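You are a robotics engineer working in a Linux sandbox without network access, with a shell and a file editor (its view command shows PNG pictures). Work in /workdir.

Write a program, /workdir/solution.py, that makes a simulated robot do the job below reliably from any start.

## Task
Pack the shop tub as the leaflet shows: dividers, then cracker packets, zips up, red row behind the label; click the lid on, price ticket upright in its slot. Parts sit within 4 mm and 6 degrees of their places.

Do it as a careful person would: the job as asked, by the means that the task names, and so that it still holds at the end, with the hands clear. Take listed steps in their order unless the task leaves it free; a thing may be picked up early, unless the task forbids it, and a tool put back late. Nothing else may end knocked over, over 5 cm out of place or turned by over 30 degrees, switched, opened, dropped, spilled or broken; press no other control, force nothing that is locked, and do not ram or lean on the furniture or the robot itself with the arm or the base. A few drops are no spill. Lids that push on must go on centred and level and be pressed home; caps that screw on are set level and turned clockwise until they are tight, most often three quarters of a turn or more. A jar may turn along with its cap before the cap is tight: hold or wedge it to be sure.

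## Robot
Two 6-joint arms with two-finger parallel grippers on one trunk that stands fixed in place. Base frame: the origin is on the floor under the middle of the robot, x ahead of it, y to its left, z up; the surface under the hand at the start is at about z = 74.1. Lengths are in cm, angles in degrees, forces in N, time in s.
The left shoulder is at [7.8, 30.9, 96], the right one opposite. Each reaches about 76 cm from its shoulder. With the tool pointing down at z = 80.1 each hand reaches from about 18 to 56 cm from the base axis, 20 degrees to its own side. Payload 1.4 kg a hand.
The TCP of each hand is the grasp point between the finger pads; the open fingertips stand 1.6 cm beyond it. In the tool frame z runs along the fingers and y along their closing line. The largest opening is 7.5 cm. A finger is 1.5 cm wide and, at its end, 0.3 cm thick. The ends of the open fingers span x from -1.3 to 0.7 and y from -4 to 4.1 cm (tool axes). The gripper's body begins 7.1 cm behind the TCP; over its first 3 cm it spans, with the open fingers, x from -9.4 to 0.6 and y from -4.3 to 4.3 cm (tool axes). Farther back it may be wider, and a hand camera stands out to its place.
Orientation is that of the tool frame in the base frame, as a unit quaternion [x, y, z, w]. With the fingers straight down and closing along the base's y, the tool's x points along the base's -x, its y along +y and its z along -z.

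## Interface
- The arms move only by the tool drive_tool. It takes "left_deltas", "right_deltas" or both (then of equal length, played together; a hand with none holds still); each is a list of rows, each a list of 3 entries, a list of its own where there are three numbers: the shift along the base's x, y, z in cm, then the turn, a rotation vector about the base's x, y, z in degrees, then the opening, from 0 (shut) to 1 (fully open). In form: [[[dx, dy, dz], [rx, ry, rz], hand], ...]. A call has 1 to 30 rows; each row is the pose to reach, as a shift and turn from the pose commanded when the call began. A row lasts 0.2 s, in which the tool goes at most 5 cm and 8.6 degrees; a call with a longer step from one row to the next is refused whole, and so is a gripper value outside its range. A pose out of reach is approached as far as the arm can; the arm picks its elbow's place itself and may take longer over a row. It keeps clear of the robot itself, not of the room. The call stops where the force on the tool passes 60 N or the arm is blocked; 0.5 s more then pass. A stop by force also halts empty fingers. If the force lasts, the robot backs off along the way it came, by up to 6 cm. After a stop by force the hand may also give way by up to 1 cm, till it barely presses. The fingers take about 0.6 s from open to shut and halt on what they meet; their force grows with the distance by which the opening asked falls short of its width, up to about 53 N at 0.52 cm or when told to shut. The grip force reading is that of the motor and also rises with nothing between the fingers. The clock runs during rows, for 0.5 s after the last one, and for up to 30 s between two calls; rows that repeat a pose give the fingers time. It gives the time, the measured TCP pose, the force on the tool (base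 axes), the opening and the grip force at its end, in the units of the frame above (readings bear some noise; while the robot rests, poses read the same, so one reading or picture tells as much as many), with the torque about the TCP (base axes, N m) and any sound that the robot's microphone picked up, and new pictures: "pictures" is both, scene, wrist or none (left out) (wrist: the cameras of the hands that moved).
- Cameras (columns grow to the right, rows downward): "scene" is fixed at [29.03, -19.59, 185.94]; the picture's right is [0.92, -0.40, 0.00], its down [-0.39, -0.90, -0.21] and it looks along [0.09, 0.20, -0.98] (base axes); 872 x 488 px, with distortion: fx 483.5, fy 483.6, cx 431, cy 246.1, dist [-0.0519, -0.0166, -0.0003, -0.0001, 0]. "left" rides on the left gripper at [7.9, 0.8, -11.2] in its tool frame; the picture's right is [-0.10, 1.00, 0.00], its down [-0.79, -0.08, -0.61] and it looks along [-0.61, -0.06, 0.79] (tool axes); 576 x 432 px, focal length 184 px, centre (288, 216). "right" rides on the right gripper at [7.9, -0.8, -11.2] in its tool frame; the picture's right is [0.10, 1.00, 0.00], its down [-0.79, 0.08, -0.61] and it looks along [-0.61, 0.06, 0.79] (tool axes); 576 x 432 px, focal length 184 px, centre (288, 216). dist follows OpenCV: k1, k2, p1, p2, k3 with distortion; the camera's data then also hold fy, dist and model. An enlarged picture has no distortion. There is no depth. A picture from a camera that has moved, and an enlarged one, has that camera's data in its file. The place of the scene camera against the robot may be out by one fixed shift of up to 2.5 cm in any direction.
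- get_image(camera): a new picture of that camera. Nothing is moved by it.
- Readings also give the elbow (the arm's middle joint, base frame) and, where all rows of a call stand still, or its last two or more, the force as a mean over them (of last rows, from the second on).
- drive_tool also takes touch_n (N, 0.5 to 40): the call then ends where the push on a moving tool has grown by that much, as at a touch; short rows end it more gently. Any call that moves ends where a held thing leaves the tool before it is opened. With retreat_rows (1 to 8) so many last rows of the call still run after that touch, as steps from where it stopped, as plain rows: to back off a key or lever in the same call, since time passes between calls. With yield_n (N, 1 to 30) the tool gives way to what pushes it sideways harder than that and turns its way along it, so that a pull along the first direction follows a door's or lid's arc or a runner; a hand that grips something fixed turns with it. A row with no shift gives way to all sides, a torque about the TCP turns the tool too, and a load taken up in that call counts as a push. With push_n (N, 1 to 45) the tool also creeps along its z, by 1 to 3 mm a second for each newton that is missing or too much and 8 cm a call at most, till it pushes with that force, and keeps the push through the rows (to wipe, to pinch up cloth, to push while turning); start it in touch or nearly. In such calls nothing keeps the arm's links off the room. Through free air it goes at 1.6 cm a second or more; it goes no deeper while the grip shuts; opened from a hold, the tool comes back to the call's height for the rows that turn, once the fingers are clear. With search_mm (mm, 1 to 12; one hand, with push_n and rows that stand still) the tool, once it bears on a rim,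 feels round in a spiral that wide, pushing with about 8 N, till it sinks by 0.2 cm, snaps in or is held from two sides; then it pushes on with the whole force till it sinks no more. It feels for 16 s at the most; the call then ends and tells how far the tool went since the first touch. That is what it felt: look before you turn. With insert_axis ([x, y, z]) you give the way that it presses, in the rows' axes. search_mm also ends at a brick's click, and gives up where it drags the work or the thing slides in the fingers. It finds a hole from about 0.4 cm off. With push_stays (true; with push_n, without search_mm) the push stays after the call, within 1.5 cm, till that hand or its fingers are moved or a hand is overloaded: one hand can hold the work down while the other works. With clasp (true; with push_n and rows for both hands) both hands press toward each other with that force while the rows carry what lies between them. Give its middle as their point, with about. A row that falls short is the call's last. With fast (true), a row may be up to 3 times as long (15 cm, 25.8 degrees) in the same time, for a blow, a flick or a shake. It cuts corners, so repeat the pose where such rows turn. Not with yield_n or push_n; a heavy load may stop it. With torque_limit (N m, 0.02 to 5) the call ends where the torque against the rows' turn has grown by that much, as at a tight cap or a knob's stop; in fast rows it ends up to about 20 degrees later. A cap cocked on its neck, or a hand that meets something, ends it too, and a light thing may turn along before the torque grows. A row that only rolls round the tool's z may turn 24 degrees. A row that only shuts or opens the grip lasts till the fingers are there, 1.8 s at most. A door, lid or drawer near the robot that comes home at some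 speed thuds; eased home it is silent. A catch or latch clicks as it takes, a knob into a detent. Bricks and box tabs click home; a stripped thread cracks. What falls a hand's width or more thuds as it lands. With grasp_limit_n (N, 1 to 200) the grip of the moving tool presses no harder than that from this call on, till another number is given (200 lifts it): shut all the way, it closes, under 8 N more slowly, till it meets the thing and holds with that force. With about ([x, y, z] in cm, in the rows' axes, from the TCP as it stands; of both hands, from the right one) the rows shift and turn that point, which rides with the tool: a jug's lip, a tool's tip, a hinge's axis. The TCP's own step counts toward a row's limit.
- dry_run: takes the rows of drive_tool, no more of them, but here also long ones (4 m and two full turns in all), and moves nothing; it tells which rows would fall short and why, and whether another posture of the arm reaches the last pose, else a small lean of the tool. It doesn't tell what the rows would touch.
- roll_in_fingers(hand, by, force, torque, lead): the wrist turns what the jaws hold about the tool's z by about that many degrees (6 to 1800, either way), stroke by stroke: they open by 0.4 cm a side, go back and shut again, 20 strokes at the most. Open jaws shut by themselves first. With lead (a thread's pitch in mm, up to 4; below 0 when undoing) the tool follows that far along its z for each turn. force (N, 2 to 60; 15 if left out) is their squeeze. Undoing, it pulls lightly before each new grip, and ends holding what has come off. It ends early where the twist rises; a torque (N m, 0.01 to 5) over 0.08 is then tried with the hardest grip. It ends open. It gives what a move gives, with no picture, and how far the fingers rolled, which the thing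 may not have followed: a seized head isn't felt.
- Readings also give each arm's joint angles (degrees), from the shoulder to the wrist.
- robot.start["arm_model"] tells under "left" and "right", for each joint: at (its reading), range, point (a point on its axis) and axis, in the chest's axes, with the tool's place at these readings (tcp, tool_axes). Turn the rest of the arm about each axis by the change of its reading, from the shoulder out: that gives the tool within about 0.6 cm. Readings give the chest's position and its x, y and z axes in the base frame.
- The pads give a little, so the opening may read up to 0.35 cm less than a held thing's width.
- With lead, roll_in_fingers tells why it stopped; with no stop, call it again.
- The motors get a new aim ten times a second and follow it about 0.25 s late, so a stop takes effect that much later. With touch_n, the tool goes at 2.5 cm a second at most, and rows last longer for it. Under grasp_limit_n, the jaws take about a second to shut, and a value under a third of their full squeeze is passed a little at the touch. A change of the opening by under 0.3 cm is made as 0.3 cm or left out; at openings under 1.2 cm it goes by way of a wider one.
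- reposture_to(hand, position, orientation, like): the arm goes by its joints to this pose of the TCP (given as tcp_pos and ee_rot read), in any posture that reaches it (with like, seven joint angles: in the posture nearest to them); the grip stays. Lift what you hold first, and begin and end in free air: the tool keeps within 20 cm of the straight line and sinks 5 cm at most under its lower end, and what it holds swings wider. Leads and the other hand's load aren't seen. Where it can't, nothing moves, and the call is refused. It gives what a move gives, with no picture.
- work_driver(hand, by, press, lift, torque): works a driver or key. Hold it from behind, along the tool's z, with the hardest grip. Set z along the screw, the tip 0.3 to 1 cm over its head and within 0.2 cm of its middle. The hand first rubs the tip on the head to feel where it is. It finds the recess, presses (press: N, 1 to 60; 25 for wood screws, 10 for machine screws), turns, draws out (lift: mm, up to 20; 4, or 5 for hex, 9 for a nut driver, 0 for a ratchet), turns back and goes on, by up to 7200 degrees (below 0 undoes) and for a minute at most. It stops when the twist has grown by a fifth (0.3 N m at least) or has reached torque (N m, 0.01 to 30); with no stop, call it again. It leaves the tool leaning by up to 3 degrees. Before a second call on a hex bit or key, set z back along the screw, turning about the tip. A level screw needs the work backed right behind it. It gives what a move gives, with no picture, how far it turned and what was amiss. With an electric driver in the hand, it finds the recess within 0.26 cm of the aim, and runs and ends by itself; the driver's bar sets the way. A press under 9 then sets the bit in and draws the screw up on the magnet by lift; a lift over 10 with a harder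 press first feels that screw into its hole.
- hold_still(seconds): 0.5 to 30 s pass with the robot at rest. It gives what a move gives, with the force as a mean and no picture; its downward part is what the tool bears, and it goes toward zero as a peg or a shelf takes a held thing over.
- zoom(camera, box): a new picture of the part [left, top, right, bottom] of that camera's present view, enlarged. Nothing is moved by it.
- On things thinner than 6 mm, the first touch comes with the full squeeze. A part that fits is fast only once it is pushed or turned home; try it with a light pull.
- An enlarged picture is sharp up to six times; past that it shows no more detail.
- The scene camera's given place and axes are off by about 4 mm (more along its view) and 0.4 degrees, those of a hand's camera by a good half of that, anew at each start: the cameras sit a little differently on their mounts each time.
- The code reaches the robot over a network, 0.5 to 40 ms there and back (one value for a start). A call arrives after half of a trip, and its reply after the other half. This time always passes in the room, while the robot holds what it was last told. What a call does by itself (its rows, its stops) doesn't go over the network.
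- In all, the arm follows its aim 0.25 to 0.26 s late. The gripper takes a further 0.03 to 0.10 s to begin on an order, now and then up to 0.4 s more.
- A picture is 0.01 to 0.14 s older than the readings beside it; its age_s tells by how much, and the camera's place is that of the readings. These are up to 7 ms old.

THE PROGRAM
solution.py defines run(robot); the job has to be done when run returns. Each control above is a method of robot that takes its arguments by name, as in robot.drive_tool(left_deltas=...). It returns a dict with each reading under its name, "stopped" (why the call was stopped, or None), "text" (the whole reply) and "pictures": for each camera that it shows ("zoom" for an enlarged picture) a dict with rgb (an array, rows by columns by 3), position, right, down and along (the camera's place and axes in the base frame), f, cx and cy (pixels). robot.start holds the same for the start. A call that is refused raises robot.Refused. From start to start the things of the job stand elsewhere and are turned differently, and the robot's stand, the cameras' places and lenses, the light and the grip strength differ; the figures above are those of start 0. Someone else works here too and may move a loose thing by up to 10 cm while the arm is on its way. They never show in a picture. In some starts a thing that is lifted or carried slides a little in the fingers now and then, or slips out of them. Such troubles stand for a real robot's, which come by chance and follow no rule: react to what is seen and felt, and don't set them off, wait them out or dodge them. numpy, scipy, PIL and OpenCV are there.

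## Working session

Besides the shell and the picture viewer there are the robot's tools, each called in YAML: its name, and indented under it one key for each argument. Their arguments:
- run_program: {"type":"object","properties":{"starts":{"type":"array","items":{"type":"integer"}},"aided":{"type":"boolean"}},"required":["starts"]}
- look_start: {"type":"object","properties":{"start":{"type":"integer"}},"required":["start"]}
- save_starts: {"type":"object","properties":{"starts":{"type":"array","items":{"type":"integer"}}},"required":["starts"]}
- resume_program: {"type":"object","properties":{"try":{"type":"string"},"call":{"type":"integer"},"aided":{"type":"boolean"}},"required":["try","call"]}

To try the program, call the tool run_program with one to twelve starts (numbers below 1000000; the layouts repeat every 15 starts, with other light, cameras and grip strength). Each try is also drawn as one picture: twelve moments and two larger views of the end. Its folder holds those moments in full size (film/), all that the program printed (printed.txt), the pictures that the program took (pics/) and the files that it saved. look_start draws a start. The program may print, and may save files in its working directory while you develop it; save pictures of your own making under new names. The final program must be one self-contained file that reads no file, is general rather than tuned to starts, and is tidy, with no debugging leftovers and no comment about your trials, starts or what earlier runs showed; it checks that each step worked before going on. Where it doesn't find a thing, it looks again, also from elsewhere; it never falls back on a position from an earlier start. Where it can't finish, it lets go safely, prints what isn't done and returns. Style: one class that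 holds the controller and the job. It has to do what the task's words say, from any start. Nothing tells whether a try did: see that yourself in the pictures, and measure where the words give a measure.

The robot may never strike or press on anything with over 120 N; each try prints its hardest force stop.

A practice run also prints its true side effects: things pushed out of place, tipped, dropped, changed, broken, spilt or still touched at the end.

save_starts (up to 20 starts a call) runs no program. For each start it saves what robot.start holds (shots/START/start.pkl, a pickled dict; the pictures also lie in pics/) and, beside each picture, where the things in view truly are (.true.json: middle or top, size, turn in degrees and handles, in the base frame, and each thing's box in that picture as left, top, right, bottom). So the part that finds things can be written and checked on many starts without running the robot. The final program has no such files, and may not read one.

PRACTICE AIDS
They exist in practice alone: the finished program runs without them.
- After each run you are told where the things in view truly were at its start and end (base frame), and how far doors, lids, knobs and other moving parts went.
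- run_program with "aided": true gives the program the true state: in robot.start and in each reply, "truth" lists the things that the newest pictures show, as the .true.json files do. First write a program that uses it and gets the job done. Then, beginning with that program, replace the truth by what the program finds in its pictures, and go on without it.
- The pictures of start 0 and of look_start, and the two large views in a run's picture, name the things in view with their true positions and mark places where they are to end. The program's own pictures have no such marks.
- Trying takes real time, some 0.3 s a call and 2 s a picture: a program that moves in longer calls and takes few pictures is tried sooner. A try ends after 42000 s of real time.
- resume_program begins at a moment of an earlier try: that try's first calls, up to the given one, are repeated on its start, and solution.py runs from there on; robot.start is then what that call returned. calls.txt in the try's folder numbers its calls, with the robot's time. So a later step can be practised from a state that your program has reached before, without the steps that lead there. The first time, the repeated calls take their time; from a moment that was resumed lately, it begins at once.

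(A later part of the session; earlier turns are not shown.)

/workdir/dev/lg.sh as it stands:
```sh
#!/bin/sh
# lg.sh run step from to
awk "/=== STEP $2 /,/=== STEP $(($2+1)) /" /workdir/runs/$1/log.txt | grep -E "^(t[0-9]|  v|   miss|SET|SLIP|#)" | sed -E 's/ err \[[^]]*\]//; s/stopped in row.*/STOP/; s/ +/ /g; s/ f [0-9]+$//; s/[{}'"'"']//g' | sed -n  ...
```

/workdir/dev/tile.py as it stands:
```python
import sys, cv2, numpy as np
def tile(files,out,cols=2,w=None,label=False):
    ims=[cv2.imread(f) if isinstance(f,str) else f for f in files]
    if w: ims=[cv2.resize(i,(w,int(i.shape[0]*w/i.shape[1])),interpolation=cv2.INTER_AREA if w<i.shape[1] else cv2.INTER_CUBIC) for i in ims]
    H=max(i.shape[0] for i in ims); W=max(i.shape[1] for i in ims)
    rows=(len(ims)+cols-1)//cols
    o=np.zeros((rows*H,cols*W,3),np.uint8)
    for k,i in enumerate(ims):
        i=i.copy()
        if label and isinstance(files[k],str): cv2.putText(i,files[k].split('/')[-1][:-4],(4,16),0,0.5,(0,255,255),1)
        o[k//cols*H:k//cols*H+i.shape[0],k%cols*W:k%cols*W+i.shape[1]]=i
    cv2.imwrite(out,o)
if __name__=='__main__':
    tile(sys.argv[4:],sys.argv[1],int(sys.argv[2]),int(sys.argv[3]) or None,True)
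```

run_program:
  starts: [111,115,123,124,125,126,130,131,132,133,134,137]
  aided: true

```text
start 111: the program ran to its end; ended at 875 s after 592 calls; force stops 0; side effects: none; picture: runs/064_start111/film.png
truly, at the start (base frame, cm): shop tub middle [58.0, -6.0, 79.6], turned -117.0 degrees; red cracker packet middle [50.3, -31.1, 79.6], turned -129.0 degrees; red cracker packet middle [62.1, -31.9, 79.6], turned -129.0 degrees; red cracker packet middle [42.2, -33.4, 79.6], turned -129.0 degrees; orange cracker packet middle [50.9, -22.7, 79.6], turned -129.0 degrees; orange cracker packet middle [53.4, -42.5, 79.6], turned -129.0 degrees; orange cracker packet middle [54.0, -34.2, 79.6], turned -129.0 degrees; green cracker packet middle [58.4, -28.9, 79.6], turned -129.0 degrees; green cracker packet middle [46.5, -28.1, 79.6], turned -129.0 degrees; green cracker packet middle [49.7, -39.5, 79.6], turned -129.0 degrees; white cracker packet middle [57.8, -37.2, 79.6], turned -129.0 degrees; white cracker packet middle [54.6, -25.8, 79.6], turned -129.0 degrees; white cracker packet middle [45.9, -36.4, 79.6], turned -129.0 degrees; short divider middle [48.2, 20.0, 78.0], turned -78.0 degrees; short divider middle [50.7, 20.5, 78.0], turned -78.0 degrees; long divider middle [53.1, 21.0, 78.0], turned -78.0 degrees
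truly, at the end (base frame, cm): shop tub middle [37.3, -2.3, 79.6], turned -90.0 degrees; red cracker packet middle [32.9, -2.2, 79.4], turned -90.0 degrees; red cracker packet middle [33.1, 4.0, 79.4], turned -90.0 degrees; red cracker packet middle [32.9, -8.4, 79.4], turned -90.0 degrees; orange cracker packet middle [35.8, -8.5, 79.4], turned -90.0 degrees; orange cracker packet middle [35.9, 3.8, 79.4], turned -90.0 degrees; green cracker packet middle [38.8, -8.4, 79.4], turned -90.0 degrees; green cracker packet middle [39.0, 3.7, 79.4], turned -90.0 degrees; white cracker packet middle [41.9, 3.7, 79.4], turned -91.0 degrees; white cracker packet middle [41.6, -8.5, 79.4], turned -90.0 degrees; short divider middle [37.3, -5.4, 77.8], turned 0.0 degrees; short divider middle [37.3, 0.8, 77.8], turned 0.0 degrees; long divider middle [40.1, -2.3, 77.8], turned -90.0 degrees; long divider middle [37.3, -2.3, 77.8], turned -90.0 degrees; long divider middle [34.4, -2.3, 77.8], turned -91.0 degrees; price ticket middle [37.2, -2.2, 87.9], turned -90.0 degrees
done t 875 pics 261
AUDIT pac12 0.30 y1 t0; div5 0.11 y1 t0; tic1 0.19 y0 t0;
real 1639 s

start 115: the program ran to its end; ended at 1799 s after 867 calls; force stops 0; side effects: none; picture: runs/064_start115/film.png
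truly, at the start (base frame, cm): shop tub middle [55.3, -2.6, 79.5], turned -88.0 degrees; red cracker packet middle [49.8, -26.5, 79.5], turned -92.0 degrees; red cracker packet middle [59.4, -20.2, 79.5], turned -92.0 degrees; red cracker packet middle [44.9, -33.0, 79.5], turned -92.0 degrees; orange cracker packet middle [45.4, -19.7, 79.5], turned -92.0 degrees; orange cracker packet middle [58.9, -33.5, 79.5], turned -92.0 degrees; orange cracker packet middle [54.5, -26.7, 79.5], turned -92.0 degrees; green cracker packet middle [54.7, -20.1, 79.5], turned -92.0 degrees; green cracker packet middle [45.2, -26.4, 79.5], turned -92.0 degrees; green cracker packet middle [54.3, -33.3, 79.5], turned -92.0 degrees; white cracker packet middle [59.2, -26.8, 79.5], turned -92.0 degrees; white cracker packet middle [50.1, -19.9, 79.5], turned -92.0 degrees; white cracker packet middle [49.6, -33.1, 79.5], turned -92.0 degrees; short divider middle [45.1, 32.4, 77.9], turned -76.0 degrees; short divider middle [47.5, 33.0, 77.9], turned -76.0 degrees; long divider middle [49.8, 33.5, 77.9], turned -76.0 degrees
truly, at the end (base frame, cm): shop tub middle [39.5, -0.9, 79.5], turned -91.0 degrees; red cracker packet middle [35.3, -0.9, 79.3], turned -91.0 degrees; red cracker packet middle [35.4, 5.1, 79.3], turned -91.0 degrees; red cracker packet middle [35.3, -6.9, 79.3], turned -91.0 degrees; orange cracker packet middle [38.0, -6.8, 79.3], turned -91.0 degrees; orange cracker packet middle [38.1, 5.1, 79.3], turned -91.0 degrees; green cracker packet middle [40.7, -6.8, 79.3], turned -91.0 degrees; green cracker packet middle [41.0, 5.1, 79.3], turned -91.0 degrees; white cracker packet middle [43.9, 5.2, 79.3], turned -90.0 degrees; white cracker packet middle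 [43.7, -7.0, 79.3], turned -91.0 degrees; short divider middle [39.5, -3.9, 77.8], turned -1.0 degrees; short divider middle [39.6, 2.1, 77.8], turned -1.0 degrees; long divider middle [42.4, -0.9, 77.8], turned -91.0 degrees; long divider middle [39.5, -0.9, 77.8], turned -91.0 degrees; long divider middle [36.8, -0.8, 77.8], turned -90.0 degrees; price ticket middle [42.1, 31.8, 77.7], turned -77.0 degrees
SLIP at step 20 lid t 758.7 [  62.74   33.7    74.   -117.59]
SETBACK step 20 Setback('the lid has fallen and was not found')
SETBACK step 20 Setback('the lid has fallen and was not found')
SETBACK step 20 Setback('the lid has fallen and was not found')
GAVE UP at 20 lid
done t 1773 pics 362
AUDIT pac12 0.22 y1 t0; div5 0.17 y1 t0; tic1 35.35 y14 t0;
real 2753 s

start 123: the program ran to its end; ended at 842 s after 564 calls; force stops 0; side effects: none; picture: runs/064_start123/film.png
truly, at the start (base frame, cm): shop tub middle [57.9, 5.0, 78.4], turned -95.0 degrees; red cracker packet middle [50.2, -17.9, 78.4], turned -96.0 degrees; red cracker packet middle [60.8, -12.0, 78.4], turned -96.0 degrees; red cracker packet middle [44.5, -24.4, 78.4], turned -96.0 degrees; orange cracker packet middle [46.0, -10.4, 78.4], turned -96.0 degrees; orange cracker packet middle [59.3, -26.0, 78.4], turned -96.0 degrees; orange cracker packet middle [55.1, -18.5, 78.4], turned -96.0 degrees; green cracker packet middle [55.9, -11.5, 78.4], turned -96.0 degrees; green cracker packet middle [45.3, -17.4, 78.4], turned -96.0 degrees; green cracker packet middle [54.4, -25.5, 78.4], turned -96.0 degrees; white cracker packet middle [60.1, -19.0, 78.4], turned -96.0 degrees; white cracker packet middle [51.0, -10.9, 78.4], turned -96.0 degrees; white cracker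 packet middle [49.5, -24.9, 78.4], turned -96.0 degrees; short divider middle [45.9, 32.4, 76.8], turned -118.0 degrees; short divider middle [48.2, 31.2, 76.8], turned -118.0 degrees; long divider middle [50.4, 30.0, 76.8], turned -118.0 degrees
truly, at the end (base frame, cm): shop tub middle [34.0, -1.2, 78.4], turned -90.0 degrees; red cracker packet middle [29.6, -1.3, 78.2], turned -90.0 degrees; red cracker packet middle [29.6, 5.0, 78.2], turned -90.0 degrees; red cracker packet middle [29.6, -7.7, 78.2], turned -90.0 degrees; orange cracker packet middle [32.5, -7.6, 78.2], turned -90.0 degrees; orange cracker packet middle [32.6, 4.9, 78.2], turned -90.0 degrees; green cracker packet middle [35.7, -7.6, 78.2], turned -90.0 degrees; green cracker packet middle [35.6, 4.8, 78.2], turned -90.0 degrees; white cracker packet middle [38.4, 5.0, 78.2], turned -90.0 degrees; white cracker packet middle [38.6, -7.8, 78.2], turned -90.0 degrees; short divider middle [34.1, -4.4, 76.6], turned -180.0 degrees; short divider middle [34.1, 1.9, 76.6], turned 180.0 degrees; long divider middle [37.1, -1.2, 76.6], turned -90.0 degrees; long divider middle [34.1, -1.2, 76.6], turned -90.0 degrees; long divider middle [31.1, -1.2, 76.6], turned -90.0 degrees; price ticket middle [34.1, -1.1, 86.9], turned 90.0 degrees
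done t 842 pics 245
AUDIT pac12 0.34 y0 t0; div5 0.17 y0 t0; tic1 0.20 y0 t0;
real 1554 s

start 124: the program ran to its end; ended at 1419 s after 794 calls; force stops 0; side effects: none; picture: runs/064_start124/film.png
truly, at the start (base frame, cm): shop tub middle [53.6, -2.4, 78.6], turned -71.0 degrees; red cracker packet middle [53.7, -30.5, 78.6], turned -60.0 degrees; red cracker packet middle [58.5, -19.9, 78.6], turned -60.0 degrees; red cracker packet middle [53.0, -38.7, 78.6], turned -60.0 degrees; orange cracker packet middle [46.3, -27.1, 78.6], turned -60.0 degrees; orange cracker packet middle [65.3, -31.5, 78.6], turned -60.0 degrees; orange cracker packet middle [57.8, -28.1, 78.6], turned -60.0 degrees; green cracker packet middle [54.5, -22.3, 78.6], turned -60.0 degrees; green cracker packet middle [49.7, -32.9, 78.6], turned -60.0 degrees; green cracker packet middle [61.2, -33.9, 78.6], turned -60.0 degrees; white cracker packet middle [61.9, -25.7, 78.6], turned -60.0 degrees; white cracker packet middle [50.4, -24.7, 78.6], turned -60.0 degrees; white cracker packet middle [57.1, -36.3, 78.6], turned -60.0 degrees; short divider middle [42.9, 23.7, 77.1], turned -74.0 degrees; short divider middle [45.3, 24.4, 77.1], turned -74.0 degrees; long divider middle [47.7, 25.1, 77.1], turned -74.0 degrees
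truly, at the end (base frame, cm): shop tub middle [37.9, -0.7, 78.6], turned -88.0 degrees; red cracker packet middle [33.7, -0.9, 78.4], turned 91.0 degrees; red cracker packet middle [33.5, 5.1, 78.4], turned 91.0 degrees; red cracker packet middle [33.9, -6.8, 78.4], turned 92.0 degrees; orange cracker packet middle [36.6, -6.7, 78.4], turned -88.0 degrees; orange cracker packet middle [36.4, 5.2, 78.4], turned 91.0 degrees; green cracker packet middle [39.5, -6.7, 78.4], turned 91.0 degrees; green cracker packet middle [39.2, 5.4, 78.4], turned 91.0 degrees; white cracker packet middle [42.0, 5.4, 78.4], turned 92.0 degrees; white cracker packet middle [42.3, -6.7, 78.4], turned -89.0 degrees; short divider middle [37.9, -3.7, 76.9], turned 2.0 degrees; short divider middle [37.8, 2.3, 76.9], turned 2.0 degrees; long divider middle [40.8, -0.6, 76.9], turned -89.0 degrees; long divider middle [37.9, -0.7, 76.9], turned -89.0 degrees; long divider middle [35.0, -0.8, 76.9], turned -89.0 degrees; price ticket middle [37.9, -0.6, 86.8], turned -88.0 degrees
SLIP at step 11 orange packet t 488.1 [ 46.67 -10.96  93.31  22.4 ]
SLIP at step 14 green packet t 800.1 [ 49.89 -23.47  81.52 -60.83]
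SLIP at step 18 white packet t 1105.9 [ 57.67 -27.09  81.08 -60.93]
done t 1419 pics 338
AUDIT pac12 0.32 y1 t0; div5 0.16 y1 t2; tic1 0.13 y0 t0; lid1 0.17 y0 t0;
real 2410 s

start 125: the program ran to its end; ended at 1053 s after 646 calls; force stops 0; side effects: none; picture: runs/064_start125/film.png
truly, at the start (base frame, cm): shop tub middle [56.7, -12.3, 79.4], turned -128.0 degrees; red cracker packet middle [40.5, -39.0, 79.4], turned -72.0 degrees; red cracker packet middle [47.8, -29.2, 79.4], turned -72.0 degrees; red cracker packet middle [38.0, -47.2, 79.4], turned -72.0 degrees; orange cracker packet middle [33.6, -33.8, 79.4], turned -72.0 degrees; orange cracker packet middle [52.2, -42.7, 79.4], turned -72.0 degrees; orange cracker packet middle [45.3, -37.4, 79.4], turned -72.0 degrees; green cracker packet middle [43.1, -30.7, 79.4], turned -72.0 degrees; green cracker packet middle [35.8, -40.5, 79.4], turned -72.0 degrees; green cracker packet middle [47.4, -44.2, 79.4], turned -72.0 degrees; white cracker packet middle [50.0, -35.9, 79.4], turned -72.0 degrees; white cracker packet middle [38.4, -32.2, 79.4], turned -72.0 degrees; white cracker packet middle [42.7, -45.7, 79.4], turned -72.0 degrees; short divider middle [46.0, 25.1, 77.7], turned -128.0 degrees; short divider middle [48.0, 23.5, 77.7], turned -128.0 degrees; long divider middle [50.1, 21.9, 77.7], turned -128.0 degrees
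truly, at the end (base frame, cm): shop tub middle [37.8, -1.3, 79.4], turned -89.0 degrees; red cracker packet middle [33.3, -1.5, 79.2], turned 90.0 degrees; red cracker packet middle [33.3, 4.9, 79.2], turned -89.0 degrees; red cracker packet middle [33.5, -7.7, 79.2], turned 91.0 degrees; orange cracker packet middle [36.6, -7.8, 79.2], turned -90.0 degrees; orange cracker packet middle [36.0, 5.0, 79.2], turned 90.0 degrees; green cracker packet middle [39.3, -7.8, 79.2], turned 91.0 degrees; green cracker packet middle [39.2, 5.0, 79.2], turned 91.0 degrees; white cracker packet middle [42.1, 5.1, 79.2], turned 90.0 degrees; white cracker packet middle [42.4, -7.7, 79.2], turned -89.0 degrees; short divider middle [37.9, -4.5, 77.5], turned -179.0 degrees; short divider middle [37.8, 1.9, 77.5], turned -179.0 degrees; long divider middle [40.8, -1.3, 77.5], turned 91.0 degrees; long divider middle [37.8, -1.3, 77.5], turned 91.0 degrees; long divider middle [34.8, -1.4, 77.5], turned -89.0 degrees; price ticket middle [37.8, -1.4, 87.9], turned 91.0 degrees
SLIP at step 7 red packet t 358.6 [ 36.86 -46.32  79.71 -72.5 ]
done t 1053 pics 280
AUDIT pac11 0.22 y1 t0; div5 0.10 y0 t1; tic1 0.23 y0 t0;
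real 1917 s

start 126: the program ran to its end; ended at 1020 s after 641 calls; force stops 0; side effects: none; picture: runs/064_start126/film.png
truly, at the start (base frame, cm): shop tub middle [58.0, -6.0, 79.6], turned -117.0 degrees; red cracker packet middle [50.3, -31.1, 79.6], turned -129.0 degrees; red cracker packet middle [62.1, -31.9, 79.6], turned -129.0 degrees; red cracker packet middle [42.2, -33.4, 79.6], turned -129.0 degrees; orange cracker packet middle [50.9, -22.7, 79.6], turned -129.0 degrees; orange cracker packet middle [53.4, -42.5, 79.6], turned -129.0 degrees; orange cracker packet middle [54.0, -34.2, 79.6], turned -129.0 degrees; green cracker packet middle [58.4, -28.9, 79.6], turned -129.0 degrees; green cracker packet middle [46.5, -28.1, 79.6], turned -129.0 degrees; green cracker packet middle [49.7, -39.5, 79.6], turned -129.0 degrees; white cracker packet middle [57.8, -37.2, 79.6], turned -129.0 degrees; white cracker packet middle [54.6, -25.8, 79.6], turned -129.0 degrees; white cracker packet middle [45.9, -36.4, 79.6], turned -129.0 degrees; short divider middle [48.2, 20.0, 78.0], turned -78.0 degrees; short divider middle [50.7, 20.5, 78.0], turned -78.0 degrees; long divider middle [53.1, 21.0, 78.0], turned -78.0 degrees
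truly, at the end (base frame, cm): shop tub middle [37.4, -1.6, 79.6], turned -90.0 degrees; red cracker packet middle [33.0, -1.6, 79.4], turned -90.0 degrees; red cracker packet middle [33.1, 4.5, 79.4], turned -90.0 degrees; red cracker packet middle [33.0, -7.9, 79.4], turned -90.0 degrees; orange cracker packet middle [35.9, -7.8, 79.4], turned -90.0 degrees; orange cracker packet middle [36.0, 4.4, 79.4], turned -90.0 degrees; green cracker packet middle [38.8, -7.8, 79.4], turned -89.0 degrees; green cracker packet middle [38.9, 4.5, 79.4], turned -90.0 degrees; white cracker packet middle [41.7, 4.5, 79.4], turned -90.0 degrees; white cracker packet middle [41.6, -7.7, 79.4], turned -90.0 degrees; short divider middle [37.3, -4.7, 77.8], turned 0.0 degrees; short divider middle [37.3, 1.5, 77.8], turned 0.0 degrees; long divider middle [40.3, -1.6, 77.8], turned -90.0 degrees; long divider middle [37.4, -1.6, 77.8], turned -90.0 degrees; long divider middle [34.5, -1.7, 77.8], turned -90.0 degrees; price ticket middle [37.4, -1.5, 87.9], turned -90.0 degrees
SLIP at step 7 red packet t 335.4 [  42.05  -33.37   80.1  -129.29]
done t 1019 pics 275
AUDIT pac12 0.20 y1 t0; div5 0.14 y0 t1; tic1 0.18 y0 t0;
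real 1868 s

start 130: the simulator could not run this start; take another

start 131: the program ran to its end; ended at 810 s after 563 calls; force stops 0; side effects: none; picture: runs/064_start131/film.png
truly, at the start (base frame, cm): shop tub middle [54.2, 1.6, 77.8], turned -74.0 degrees; red cracker packet middle [50.9, -23.7, 77.8], turned -105.0 degrees; red cracker packet middle [61.6, -19.6, 77.8], turned -105.0 degrees; red cracker packet middle [44.8, -28.9, 77.8], turned -105.0 degrees; orange cracker packet middle [48.1, -16.1, 77.8], turned -105.0 degrees; orange cracker packet middle [58.3, -32.4, 77.8], turned -105.0 degrees; orange cracker packet middle [55.4, -24.9, 77.8], turned -105.0 degrees; green cracker packet middle [57.1, -18.5, 77.8], turned -105.0 degrees; green cracker packet middle [46.4, -22.5, 77.8], turned -105.0 degrees; green cracker packet middle [53.8, -31.3, 77.8], turned -105.0 degrees; white cracker packet middle [60.0, -26.0, 77.8], turned -105.0 degrees; white cracker packet middle [52.6, -17.3, 77.8], turned -105.0 degrees; white cracker packet middle [49.3, -30.1, 77.8], turned -105.0 degrees; short divider middle [36.8, 26.3, 76.3], turned -71.0 degrees; short divider middle [39.1, 27.0, 76.3], turned -71.0 degrees; long divider middle [41.4, 27.8, 76.3], turned -71.0 degrees
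truly, at the end (base frame, cm): shop tub middle [37.4, -0.7, 77.8], turned -89.0 degrees; red cracker packet middle [33.4, -0.8, 77.6], turned -89.0 degrees; red cracker packet middle [33.2, 5.0, 77.6], turned -89.0 degrees; red cracker packet middle [33.5, -6.8, 77.6], turned -89.0 degrees; orange cracker packet middle [36.3, -6.8, 77.6], turned -89.0 degrees; orange cracker packet middle [36.2, 5.2, 77.6], turned -89.0 degrees; green cracker packet middle [38.6, -6.7, 77.6], turned -89.0 degrees; green cracker packet middle [38.9, 5.3, 77.6], turned -89.0 degrees; white cracker packet middle [41.6, 5.3, 77.6], turned -89.0 degrees; white cracker packet middle [41.9, -6.7, 77.6], turned -89.0 degrees; short divider middle [37.4, -3.7, 76.1], turned 1.0 degrees; short divider middle [37.3, 2.2, 76.1], turned 1.0 degrees; long divider middle [40.2, -0.7, 76.1], turned -89.0 degrees; long divider middle [37.4, -0.8, 76.1], turned -89.0 degrees; long divider middle [34.6, -0.8, 76.1], turned -89.0 degrees; price ticket middle [37.4, -0.6, 85.8], turned -89.0 degrees
done t 810 pics 259
AUDIT pac11 0.33 y0 t9; div5 0.14 y0 t2; tic1 0.18 y0 t0; lid1 0.18 y0 t0;
real 1531 s

start 132: the program ran to its end; ended at 860 s after 576 calls; force stops 0; side effects: none; picture: runs/064_start132/film.png
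truly, at the start (base frame, cm): shop tub middle [52.6, 11.1, 79.6], turned -80.0 degrees; red cracker packet middle [53.4, -13.6, 79.6], turned -93.0 degrees; red cracker packet middle [63.2, -7.2, 79.6], turned -93.0 degrees; red cracker packet middle [48.3, -20.1, 79.6], turned -93.0 degrees; orange cracker packet middle [48.9, -6.6, 79.6], turned -93.0 degrees; orange cracker packet middle [62.6, -20.7, 79.6], turned -93.0 degrees; orange cracker packet middle [58.1, -13.8, 79.6], turned -93.0 degrees; green cracker packet middle [58.4, -7.0, 79.6], turned -93.0 degrees; green cracker packet middle [48.6, -13.3, 79.6], turned -93.0 degrees; green cracker packet middle [57.8, -20.5, 79.6], turned -93.0 degrees; white cracker packet middle [62.9, -14.0, 79.6], turned -93.0 degrees; white cracker packet middle [53.7, -6.8, 79.6], turned -93.0 degrees; white cracker packet middle [53.1, -20.3, 79.6], turned -93.0 degrees; short divider middle [38.2, 48.9, 78.1], turned -87.0 degrees; short divider middle [40.7, 49.1, 78.1], turned -87.0 degrees; long divider middle [43.2, 49.2, 78.1], turned -87.0 degrees
truly, at the end (base frame, cm): shop tub middle [36.5, -1.3, 79.6], turned -90.0 degrees; red cracker packet middle [32.2, -1.4, 79.4], turned -89.0 degrees; red cracker packet middle [32.3, 4.6, 79.4], turned -89.0 degrees; red cracker packet middle [32.3, -7.4, 79.4], turned -90.0 degrees; orange cracker packet middle [35.3, -7.4, 79.4], turned -90.0 degrees; orange cracker packet middle [35.1, 4.7, 79.4], turned -90.0 degrees; green cracker packet middle [38.2, -7.3, 79.4], turned -89.0 degrees; green cracker packet middle [38.0, 4.5, 79.4], turned -90.0 degrees; white cracker packet middle [40.8, 4.6, 79.4], turned -89.0 degrees; white cracker packet middle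 [40.9, -7.5, 79.4], turned -89.0 degrees; short divider middle [36.6, -4.3, 77.9], turned -180.0 degrees; short divider middle [36.6, 1.8, 77.9], turned -180.0 degrees; long divider middle [39.4, -1.3, 77.9], turned 90.0 degrees; long divider middle [36.6, -1.3, 77.9], turned -90.0 degrees; long divider middle [33.7, -1.3, 77.9], turned -90.0 degrees; price ticket middle [36.6, -1.2, 87.8], turned 91.0 degrees
done t 860 pics 252
AUDIT pac11 0.29 y1 t0; div5 0.21 y0 t0; tic1 0.18 y1 t0;
real 1639 s

start 133: the program ran to its end; ended at 1042 s after 629 calls; force stops 0; side effects: none; picture: runs/064_start133/film.png
truly, at the start (base frame, cm): shop tub middle [51.0, 13.4, 78.6], turned -70.0 degrees; red cracker packet middle [52.2, -12.2, 78.6], turned -95.0 degrees; red cracker packet middle [62.2, -6.4, 78.6], turned -95.0 degrees; red cracker packet middle [46.8, -18.4, 78.6], turned -95.0 degrees; orange cracker packet middle [48.1, -5.1, 78.6], turned -95.0 degrees; orange cracker packet middle [60.9, -19.7, 78.6], turned -95.0 degrees; orange cracker packet middle [56.9, -12.6, 78.6], turned -95.0 degrees; green cracker packet middle [57.5, -6.0, 78.6], turned -95.0 degrees; green cracker packet middle [47.5, -11.7, 78.6], turned -95.0 degrees; green cracker packet middle [56.2, -19.3, 78.6], turned -95.0 degrees; white cracker packet middle [61.6, -13.1, 78.6], turned -95.0 degrees; white cracker packet middle [52.8, -5.5, 78.6], turned -95.0 degrees; white cracker packet middle [51.5, -18.8, 78.6], turned -95.0 degrees; short divider middle [39.7, 33.7, 77.0], turned -65.0 degrees; short divider middle [41.9, 34.7, 77.0], turned -65.0 degrees; long divider middle [44.1, 35.8, 77.0], turned -65.0 degrees
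truly, at the end (base frame, cm): shop tub middle [35.7, -0.9, 78.6], turned -89.0 degrees; red cracker packet middle [31.5, -1.1, 78.4], turned -90.0 degrees; red cracker packet middle [31.4, 4.9, 78.4], turned -89.0 degrees; red cracker packet middle [31.5, -7.1, 78.4], turned -89.0 degrees; orange cracker packet middle [34.3, -7.0, 78.4], turned -89.0 degrees; orange cracker packet middle [34.1, 4.9, 78.4], turned -89.0 degrees; green cracker packet middle [37.3, -6.9, 78.4], turned -89.0 degrees; green cracker packet middle [36.8, 5.0, 78.4], turned -89.0 degrees; white cracker packet middle [39.9, 5.1, 78.4], turned -89.0 degrees; white cracker packet middle [40.1, -6.9, 78.4], turned -89.0 degrees; short divider middle [35.8, -3.9, 76.8], turned 1.0 degrees; short divider middle [35.7, 2.1, 76.8], turned 1.0 degrees; long divider middle [38.6, -0.9, 76.8], turned -89.0 degrees; long divider middle [35.7, -0.9, 76.8], turned -89.0 degrees; long divider middle [32.9, -0.9, 76.8], turned -89.0 degrees; price ticket middle [35.6, -0.8, 86.7], turned -89.0 degrees
SLIP at step 15 green packet t 610.7 [ 50.52 -22.41  86.11 -94.55]
done t 1042 pics 271
AUDIT pac12 0.28 y1 t0; div5 0.08 y0 t1; tic1 0.21 y0 t0;
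real 1890 s

start 134: the program ran to its end; ended at 813 s after 573 calls; force stops 0; side effects: none; picture: runs/064_start134/film.png
truly, at the start (base frame, cm): shop tub middle [56.4, -9.2, 78.4], turned -86.0 degrees; red cracker packet middle [49.9, -40.4, 78.4], turned -99.0 degrees; red cracker packet middle [60.3, -35.2, 78.4], turned -99.0 degrees; red cracker packet middle [44.1, -46.3, 78.4], turned -99.0 degrees; orange cracker packet middle [46.3, -33.0, 78.4], turned -99.0 degrees; orange cracker packet middle [58.2, -48.6, 78.4], turned -99.0 degrees; orange cracker packet middle [54.6, -41.2, 78.4], turned -99.0 degrees; green cracker packet middle [55.6, -34.5, 78.4], turned -99.0 degrees; green cracker packet middle [45.2, -39.7, 78.4], turned -99.0 degrees; green cracker packet middle [53.5, -47.8, 78.4], turned -99.0 degrees; white cracker packet middle [59.3, -41.9, 78.4], turned -99.0 degrees; white cracker packet middle [51.0, -33.7, 78.4], turned -99.0 degrees; white cracker packet middle [48.8, -47.1, 78.4], turned -99.0 degrees; short divider middle [43.4, 23.3, 76.9], turned -79.0 degrees; short divider middle [45.8, 23.7, 76.9], turned -79.0 degrees; long divider middle [48.3, 24.2, 76.9], turned -79.0 degrees
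truly, at the end (base frame, cm): shop tub middle [38.1, -1.2, 78.4], turned -90.0 degrees; red cracker packet middle [33.8, -1.3, 78.3], turned -90.0 degrees; red cracker packet middle [33.8, 4.7, 78.3], turned -90.0 degrees; red cracker packet middle [33.8, -7.2, 78.3], turned -90.0 degrees; orange cracker packet middle [36.7, -7.3, 78.3], turned -90.0 degrees; orange cracker packet middle [36.7, 4.7, 78.3], turned 90.0 degrees; green cracker packet middle [39.6, -7.4, 78.3], turned -90.0 degrees; green cracker packet middle [39.5, 4.9, 78.3], turned -90.0 degrees; white cracker packet middle [42.4, 4.8, 78.3], turned -90.0 degrees; white cracker packet middle [42.5, -7.4, 78.3], turned -90.0 degrees; short divider middle [38.1, -4.2, 76.7], turned 0.0 degrees; short divider middle [38.1, 1.8, 76.7], turned 0.0 degrees; long divider middle [40.9, -1.2, 76.7], turned -90.0 degrees; long divider middle [38.1, -1.3, 76.7], turned -90.0 degrees; long divider middle [35.3, -1.2, 76.7], turned -90.0 degrees; price ticket middle [38.0, -1.2, 86.6], turned -90.0 degrees
done t 812 pics 255
AUDIT pac12 0.26 y0 t0; div5 0.16 y0 t2; tic1 0.14 y0 t0;
real 1454 s

start 137: the program ran to its end; ended at 927 s after 611 calls; force stops 0; side effects: none; picture: runs/064_start137/film.png
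truly, at the start (base frame, cm): shop tub middle [53.9, -7.1, 79.5], turned -110.0 degrees; red cracker packet middle [47.9, -34.2, 79.5], turned -65.0 degrees; red cracker packet middle [53.6, -24.0, 79.5], turned -65.0 degrees; red cracker packet middle [46.5, -42.4, 79.5], turned -65.0 degrees; orange cracker packet middle [40.7, -30.1, 79.5], turned -65.0 degrees; orange cracker packet middle [59.4, -36.3, 79.5], turned -65.0 degrees; orange cracker packet middle [52.2, -32.2, 79.5], turned -65.0 degrees; green cracker packet middle [49.3, -26.1, 79.5], turned -65.0 degrees; green cracker packet middle [43.6, -36.3, 79.5], turned -65.0 degrees; green cracker packet middle [55.1, -38.3, 79.5], turned -65.0 degrees; white cracker packet middle [56.5, -30.1, 79.5], turned -65.0 degrees; white cracker packet middle [45.0, -28.1, 79.5], turned -65.0 degrees; white cracker packet middle [50.8, -40.4, 79.5], turned -65.0 degrees; short divider middle [48.8, 22.9, 78.0], turned -97.0 degrees; short divider middle [51.2, 22.6, 78.0], turned -97.0 degrees; long divider middle [53.7, 22.3, 78.0], turned -97.0 degrees
truly, at the end (base frame, cm): shop tub middle [37.5, -1.5, 79.5], turned -89.0 degrees; red cracker packet middle [33.3, -1.6, 79.4], turned 91.0 degrees; red cracker packet middle [32.9, 4.5, 79.4], turned -89.0 degrees; red cracker packet middle [33.4, -7.6, 79.4], turned 91.0 degrees; orange cracker packet middle [36.1, -7.7, 79.4], turned 91.0 degrees; orange cracker packet middle [36.0, 4.5, 79.4], turned 91.0 degrees; green cracker packet middle [38.9, -7.8, 79.4], turned 91.0 degrees; green cracker packet middle [38.8, 4.6, 79.4], turned 91.0 degrees; white cracker packet middle [41.8, 4.5, 79.4], turned 91.0 degrees; white cracker packet middle [42.0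, -7.8, 79.4], turned -89.0 degrees; short divider middle [37.5, -4.5, 77.8], turned 1.0 degrees; short divider middle [37.5, 1.5, 77.8], turned 1.0 degrees; long divider middle [40.4, -1.4, 77.8], turned -89.0 degrees; long divider middle [37.5, -1.5, 77.8], turned -89.0 degrees; long divider middle [34.6, -1.5, 77.8], turned -90.0 degrees; price ticket middle [37.5, -1.4, 87.8], turned -89.0 degrees
done t 927 pics 261
AUDIT pac11 0.35 y0 t0; div5 0.14 y1 t2; tic1 0.11 y0 t0; lid1 0.10 y0 t0;
real 1648 s
```

```bash
cd /workdir; grep -h -A40 "^SLIP" runs/064_*/log.txt | grep -E "^SLIP|Slipped:"; sh dev/lg.sh 064_start115 20 1 52; grep "made out" runs/064_start115/log.txt | head -5;  grep "audit.*packet" runs/064_start131/log.txt
```

```text
SLIP at step 20 lid t 758.7 [  62.74   33.7    74.   -117.59]
<run_path>.Slipped: the lid has not come with the hand
SLIP at step 11 orange packet t 488.1 [ 46.67 -10.96  93.31  22.4 ]
<run_path>.Slipped: a thing slipped out of the right hand
SLIP at step 14 green packet t 800.1 [ 49.89 -23.47  81.52 -60.83]
<run_path>.Slipped: a thing slipped out of the right hand
SLIP at step 18 white packet t 1105.9 [ 57.67 -27.09  81.08 -60.93]
<run_path>.Slipped: a thing slipped out of the right hand
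SLIP at step 7 red packet t 358.6 [ 36.86 -46.32  79.71 -72.5 ]
<run_path>.Slipped: a thing slipped out of the right hand
SLIP at step 7 red packet t 335.4 [  42.05  -33.37   80.1  -129.29]
<run_path>.Slipped: a thing slipped out of the right hand
SLIP at step 15 green packet t 610.7 [ 50.52 -22.41  86.11 -94.55]
<run_path>.Slipped: a thing slipped out of the right hand
t691.1 r [ 28.05 -24.94 106.01] w 1.3 F [ 0.4 0.7 -0.1] 
t694.9 l [ 51.68 35.87 104.08] w 7.49 F [-2.2 -1.1 -1.5] 
 v224 l cand 1.6s [ 77.16 38.14 74.07 -115.46] lid ok sc 1.00 n 116 sur 0.4 d [0. 0. 0. 0. 0. 0.]
 v225 l cand 0.9s [ 76.97 38.13 74.06 -115.43] lid ok sc 0.94 n 109 sur 0.6 d [0. 0. 0. 0. 0. 0.]
t707.3 l [75.53 37.75 81.64] w 1.54 F [ 3. 0.5 -0.9] 
 v226 l JOLT lid ok sc 0.68 n 67 sur 3.6 d [ 0.39 0.44 0.88 1.03 -0.06 -0.15]
t709.5 l [75.33 37.34 77.56] w 1.54 F [-2.2 0. 0.6] 
t711.6 l [75.8 37.41 77.08] w 1.54 F [-4.5 -0.9 2.2] push_n: 3 
t714.6 l [70.74 36.88 76.76] w 1.56 F [2.1 0.7 2.1] push_n: 3 
t715.5 l [69.67 36.63 76.74] w 1.56 F [1.7 0.4 2.9] 
t717.2 l [68.81 36.54 82.12] w 1.54 F [ 0.6 -0.7 -1.2] 
 v227 l track lid ok sc 0.86 n 82 sur 1.5 d [ 1.32 -0.22 0.06 0.04 0.04 3.02]
t725.0 l [71.28 34.93 82.52] w 0.0 F [-2.6 -0.7 0.4] 
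 v228 l track lid FAIL sc 0.50 n 50 sur 1.4 d [ 0.05 -0.32 -0.05 -0.52 -0.28 -0.2 ]
 v229 l cand 1.6s [ 70.01 34.14 74.82 -113.36] lid ok sc 1.00 n 86 sur 2.1 d [0. 0. 0. 0. 0. 0.]
 v230 l cand 0.9s [ 69.98 34.07 74.82 -113.38] lid ok sc 1.00 n 86 sur 2.4 d [0. 0. 0. 0. 0. 0.]
t728.0 l [69.86 32.72 82.41] w 0.0 F [ 2.2 0.6 -0.7] 
 v231 l track lid ok sc 0.98 n 93 sur 2.3 d [ 0.09 0.1 0.25 0.03 0.17 -0.13]
t729.9 l [69.95 32.59 78.8 ] w 0.0 F [-3.5 0.5 0. ] 
t732.0 l [70.2 32.64 76.97] w 0.0 F [ 0.9 -0.2 0.8] push_n: 3 
t735.1 l [64.67 32.08 76.98] w 0.0 F [3.2 0.5 3.4] push_n: 3 
t736.1 l [63.58 31.71 76.98] w 0.0 F [2.4 0.1 3.3] 
t737.8 l [62.66 31.64 83.18] w 0.0 F [ 0.6 0.8 -0.4] 
 v232 l track lid ok sc 0.83 n 89 sur 1.2 d [-0.01 -1.38 -0.01 -0.09 -0.03 -2.43]
t742.8 l [63.01 33.56 81.85] w 3.0 F [ 1.2 0. -0.7] 
 v233 l JOLT lid ok sc 0.75 n 66 sur 3.3 d [-0.37 -0.06 0.76 0.57 0.71 -1.33]
t744.0 l [62.74 33.66 79.25] w 3.0 F [1.4 0.1 0.7] 
t745.5 l [62.8 33.64 77.04] w 3.0 F [-0.9 -1.3 0.2] touch_n: 12 
t746.6 l [62.83 33.65 77.1 ] w 1.68 F [ 1.2 -0.6 3.6] grasp_limit_n: 200 
t748.1 l [62.71 33.77 83.91] w 1.49 F [-2.8 0. -0.9] 
t756.4 l [37.81 -1.14 89.57] w 1.49 F [-0.4 0. -0.1] 
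 v234 r track tub ok sc 0.93 n 135 sur 1.1 d [ 0.19 0.04 -0.15 -0.16 -0.1 -0.29]
 v234 r track lid FAIL sc 0.28 n 28 sur 0.5 d [-0. -0.07 0.16 -0.26 -0.44 -0.16]
t758.7 l [37.49 -1.25 88.49] w 1.49 F [ 0.5 -0.9 -1. ] touch_n: 8 
 v235 r track tub ok sc 0.91 n 128 sur 0.1 d [-0.01 0. -0.01 -0.02 0.02 -0.01]
 v235 r track lid FAIL sc 0.26 n 26 sur 0.3 d [ 0.1 0.08 -0.02 0.14 -0.4 -0.03]
 v236 l track tub FAIL sc 0.00 n 0 sur 0.0 d [0. 0. 0. 0. 0. 0.]
 v236 l track lid FAIL sc 0.33 n 34 sur 0.4 d [-0.01 -0.02 0.13 -0.16 -0.2 -0.13]
SLIP at step 20 lid t 758.7 [ 62.74 33.7 74. -117.59]
t768.4 l [53.13 33.89 98.6 ] w 7.49 F [-1.3 0.4 -0.2] 
t769.1 l [53.16 33.87 98.67] w 7.49 F [-0.7 -0.5 -0.5] 
 v237 l track tray FAIL sc 0.00 n 0 sur 0.0 d [0. 0. 0. 0. 0. 0.]
 v237 l track rack ok sc 0.97 n 41 sur 0.1 d [ 0.01 0.07 -0.01 0.05 0.01 -0.13]
 v237 l track tub FAIL sc 0.00 n 0 sur 0.0 d [0. 0. 0. 0. 0. 0.]
t770.6 l [49.75 33.59 98.5 ] w 7.49 F [ 1.3 -0.4 -0.1] 
 v238 l track tray FAIL sc 0.00 n 0 sur 0.0 d [0. 0. 0. 0. 0. 0.]
 v238 l track rack ok sc 0.93 n 46 sur 0.1 d [ 0.01 0.06 0.03 0.08 -0. -0.04]
 v238 l track tub FAIL sc 0.00 n 0 sur 0.0 d [0. 0. 0. 0. 0. 0.]
t775.5 l [50.93 32.22 98.86] w 7.49 F [-1.4 -0.1 -1.1] 
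t776.2 l [50.94 32.21 98.95] w 7.49 F [-0.9 -0.2 -0.3] 
 v239 l track tray FAIL sc 0.00 n 0 sur 0.0 d [0. 0. 0. 0. 0. 0.]
 v239 l track rack ok sc 0.90 n 18 sur 0.0 d [ 0. 0.01 0.01 0.02 0.01 -0.06]
# made out lid v 242 [62.5 15.9 89.5] yaw 122 tilt 74 M 0.15 flip 0.15 next 0.00 48s
# made out lid v 248 [62.9 33.6 92.1] yaw -118 tilt 7 M 0.06 flip 0.06 next 0.00 22s
# made out lid v 254 [82.7 49.5 88.8] yaw -40 tilt 53 M 0.14 flip 0.14 next 0.00 45s
# made out lid v 260 [43.9 32.9 77.8] yaw 13 tilt 7 M 0.23 flip 0.23 next 0.00 30s
# made out lid v 266 [64.7  5.5 83. ] yaw 93 tilt 37 M 0.27 flip 0.27 next 0.00 25s
  audit red cracker packet [0.03 0.22 0.06] yaw 0.0 tilt 0.0
  audit red cracker packet [0.09 0.21 0.06] yaw 0.0 tilt 0.0
  audit orange cracker packet [0.14 0.2  0.06] yaw 0.0 tilt 0.0
  audit orange cracker packet [0.03 0.32 0.06] yaw 0.0 tilt 0.0
  audit orange cracker packet [0.08 0.21 0.06] yaw 0.0 tilt 0.0
  audit green cracker packet [ 0.07 -0.32  0.06] yaw 0.0 tilt 9.0
  audit green cracker packet [-0.02  0.21  0.06] yaw 0.0 tilt 0.0
  audit white cracker packet [0.02 0.1  0.06] yaw 0.0 tilt 0.0
  audit white cracker packet [-0.13  0.2   0.06] yaw 0.0 tilt 0.0
  audit red cracker packet [0.18 0.11 0.06] yaw 0.0 tilt 0.0
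  audit white cracker packet [0.13 0.19 0.06] yaw 0.0 tilt 0.0
```

```bash
cd /workdir; python3 dev/tile.py /tmp/a.png 3 480 runs/064_start115/o22{6,8}.jpg runs/064_start115/o23{2,3,5,6}.jpg; grep -A3 "^scale" runs/064_start115/log.txt | cut -c1-200;  sh dev/lg.sh 064_start131 13
```

```text
scale -0.0300 0.0015
left off [ 0.82  0.32 -0.44 -4.01  3.97 -1.18] [0.48 0.28 0.43 0.36 0.29 0.31] base [-3.7  -0.69 -0.66] seat [-0.26 -0.15 -0.29  0.14  0.13  0.06] [0.04 0.06 0.06 0.07 0.12 0.14]
right off [-0.14  0.6  -0.98  6.22  1.31  0.3 ] [0.42 0.17 0.27 0.24 0.16 0.25] base [ 0.    0.   -1.38] seat [-0.24 -0.05  0.22  0.32  0.07 -0.07] [0.04 0.06 0.06 0.09 0.14 0.15]
tub [ 37.49  -1.13  74.01 -90.74]
t554.1 r [ 44.1 -24.03 89.28] w 2.44 F [1.5 0. 0.8] 
 v166 r track tray ok sc 0.94 n 390 sur 0.9 d [ 0.09 -0.09 -0.15 -0.18 -0.14 -0.09]
t556.2 r [ 44.27 -24.17 86.63] w 2.44 F [-0.4 1. -0.1] 
t557.8 r [ 44.14 -24.06 84.05] w 2.44 F [ 0.1 -0.1 0.2] touch_n: 12 
t559.9 r [ 44.16 -24. 83.99] w 0.07 F [0.7 0.7 1.6] grasp_limit_n: 12 
t561.5 r [ 44.08 -23.98 90.73] w 0.07 F [-0.6 0.9 -0.5] 
t564.5 r [38.51 -7.03 94.77] w 0.07 F [-0.1 0.1 0.4] 
 v167 l track tub ok sc 0.90 n 168 sur 0.0 d [-0. 0. 0. -0. 0. 0.]
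 v167 l track green packet ok sc 0.56 n 33 sur 0.2 d [-0.14 -0. -0.07 -0.05 0.07 0.02]
t566.4 r [38.47 -7.21 93.96] w 0.07 F [ 0.3 1. -0.5] touch_n: 8 
 v168 l track tub ok sc 0.89 n 163 sur 0.0 d [-0. 0. -0. -0. 0. 0.]
 v168 l track green packet ok sc 0.63 n 37 sur 0.1 d [-0.03 -0. 0.04 -0.07 -0.11 0.01]
 v169 r track tub ok sc 1.00 n 129 sur 0.5 d [ 0.07 -0.01 -0.06 -0.04 -0.05 0.04]
 v169 r track green packet ok sc 0.69 n 34 sur 0.1 d [ 0.01 0.02 -0.01 0.06 -0.02 0.1 ]
 miss [ 0.04 -0.05 -0.01 -0.06 -0.34 -0.07] own [-0.07 -0.01 -0.06 -0.12 -0.14 0.09]
t570.2 r [38.55 -7.23 89.93] w 0.07 F [0.7 0.7 0. ] touch_n: 8 
 v170 l track tub ok sc 0.87 n 159 sur 0.0 d [-0. 0. 0. -0. 0. 0.]
 v171 r track tub ok sc 0.99 n 118 sur 0.8 d [ 0.07 0.01 -0.06 -0.05 -0.02 -0.03]
 miss [ 0.05 0.02 0.08 -0.08 -0.36 -0.03] own [-0.07 -0.01 -0.06 -0.12 -0.13 0.09]
t573.5 r [38.47 -7.29 84.61] w 0.07 F [-0.1 -0.6 -0.1] touch_n: 8 
 v172 l track tub ok sc 0.84 n 153 sur 0.0 d [-0. 0. 0. -0. 0. 0.]
 v173 r track tub ok sc 0.99 n 92 sur 1.0 d [-0.06 -0.04 -0.07 -0.08 0.07 -0.01]
 miss [ 0.19 0.03 -0.01 0.08 -0.21 0.21] own [-0.07 -0.01 -0.06 -0.12 -0.13 0.09]
t575.5 r [38.55 -7.16 83.96] w 0.07 F [-0.8 -1.1 3.3] touch_n: 8 
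 miss [-0.01 0.13 0.06 0.34 0.05 0.17] own [-0.07 -0.01 -0.06 -0.12 -0.13 0.09]
t576.6 r [38.59 -7.09 83.94] w 0.96 F [-0.4 -0.8 0.5] 
t578.4 r [38.44 -7.13 91.56] w 0.96 F [ 0.9 -0.3 -0.6] 
 v174 l track tub ok sc 0.86 n 168 sur 0.0 d [-0. 0. 0. -0. 0. 0.]
 v175 r track tub ok sc 1.00 n 117 sur 0.8 d [-0.11 -0.09 0. -0.07 0.13 0.16]
 miss [0. 0. 0. 0. 0. 0.] own [0. 0. 0. 0. 0. 0.]
```

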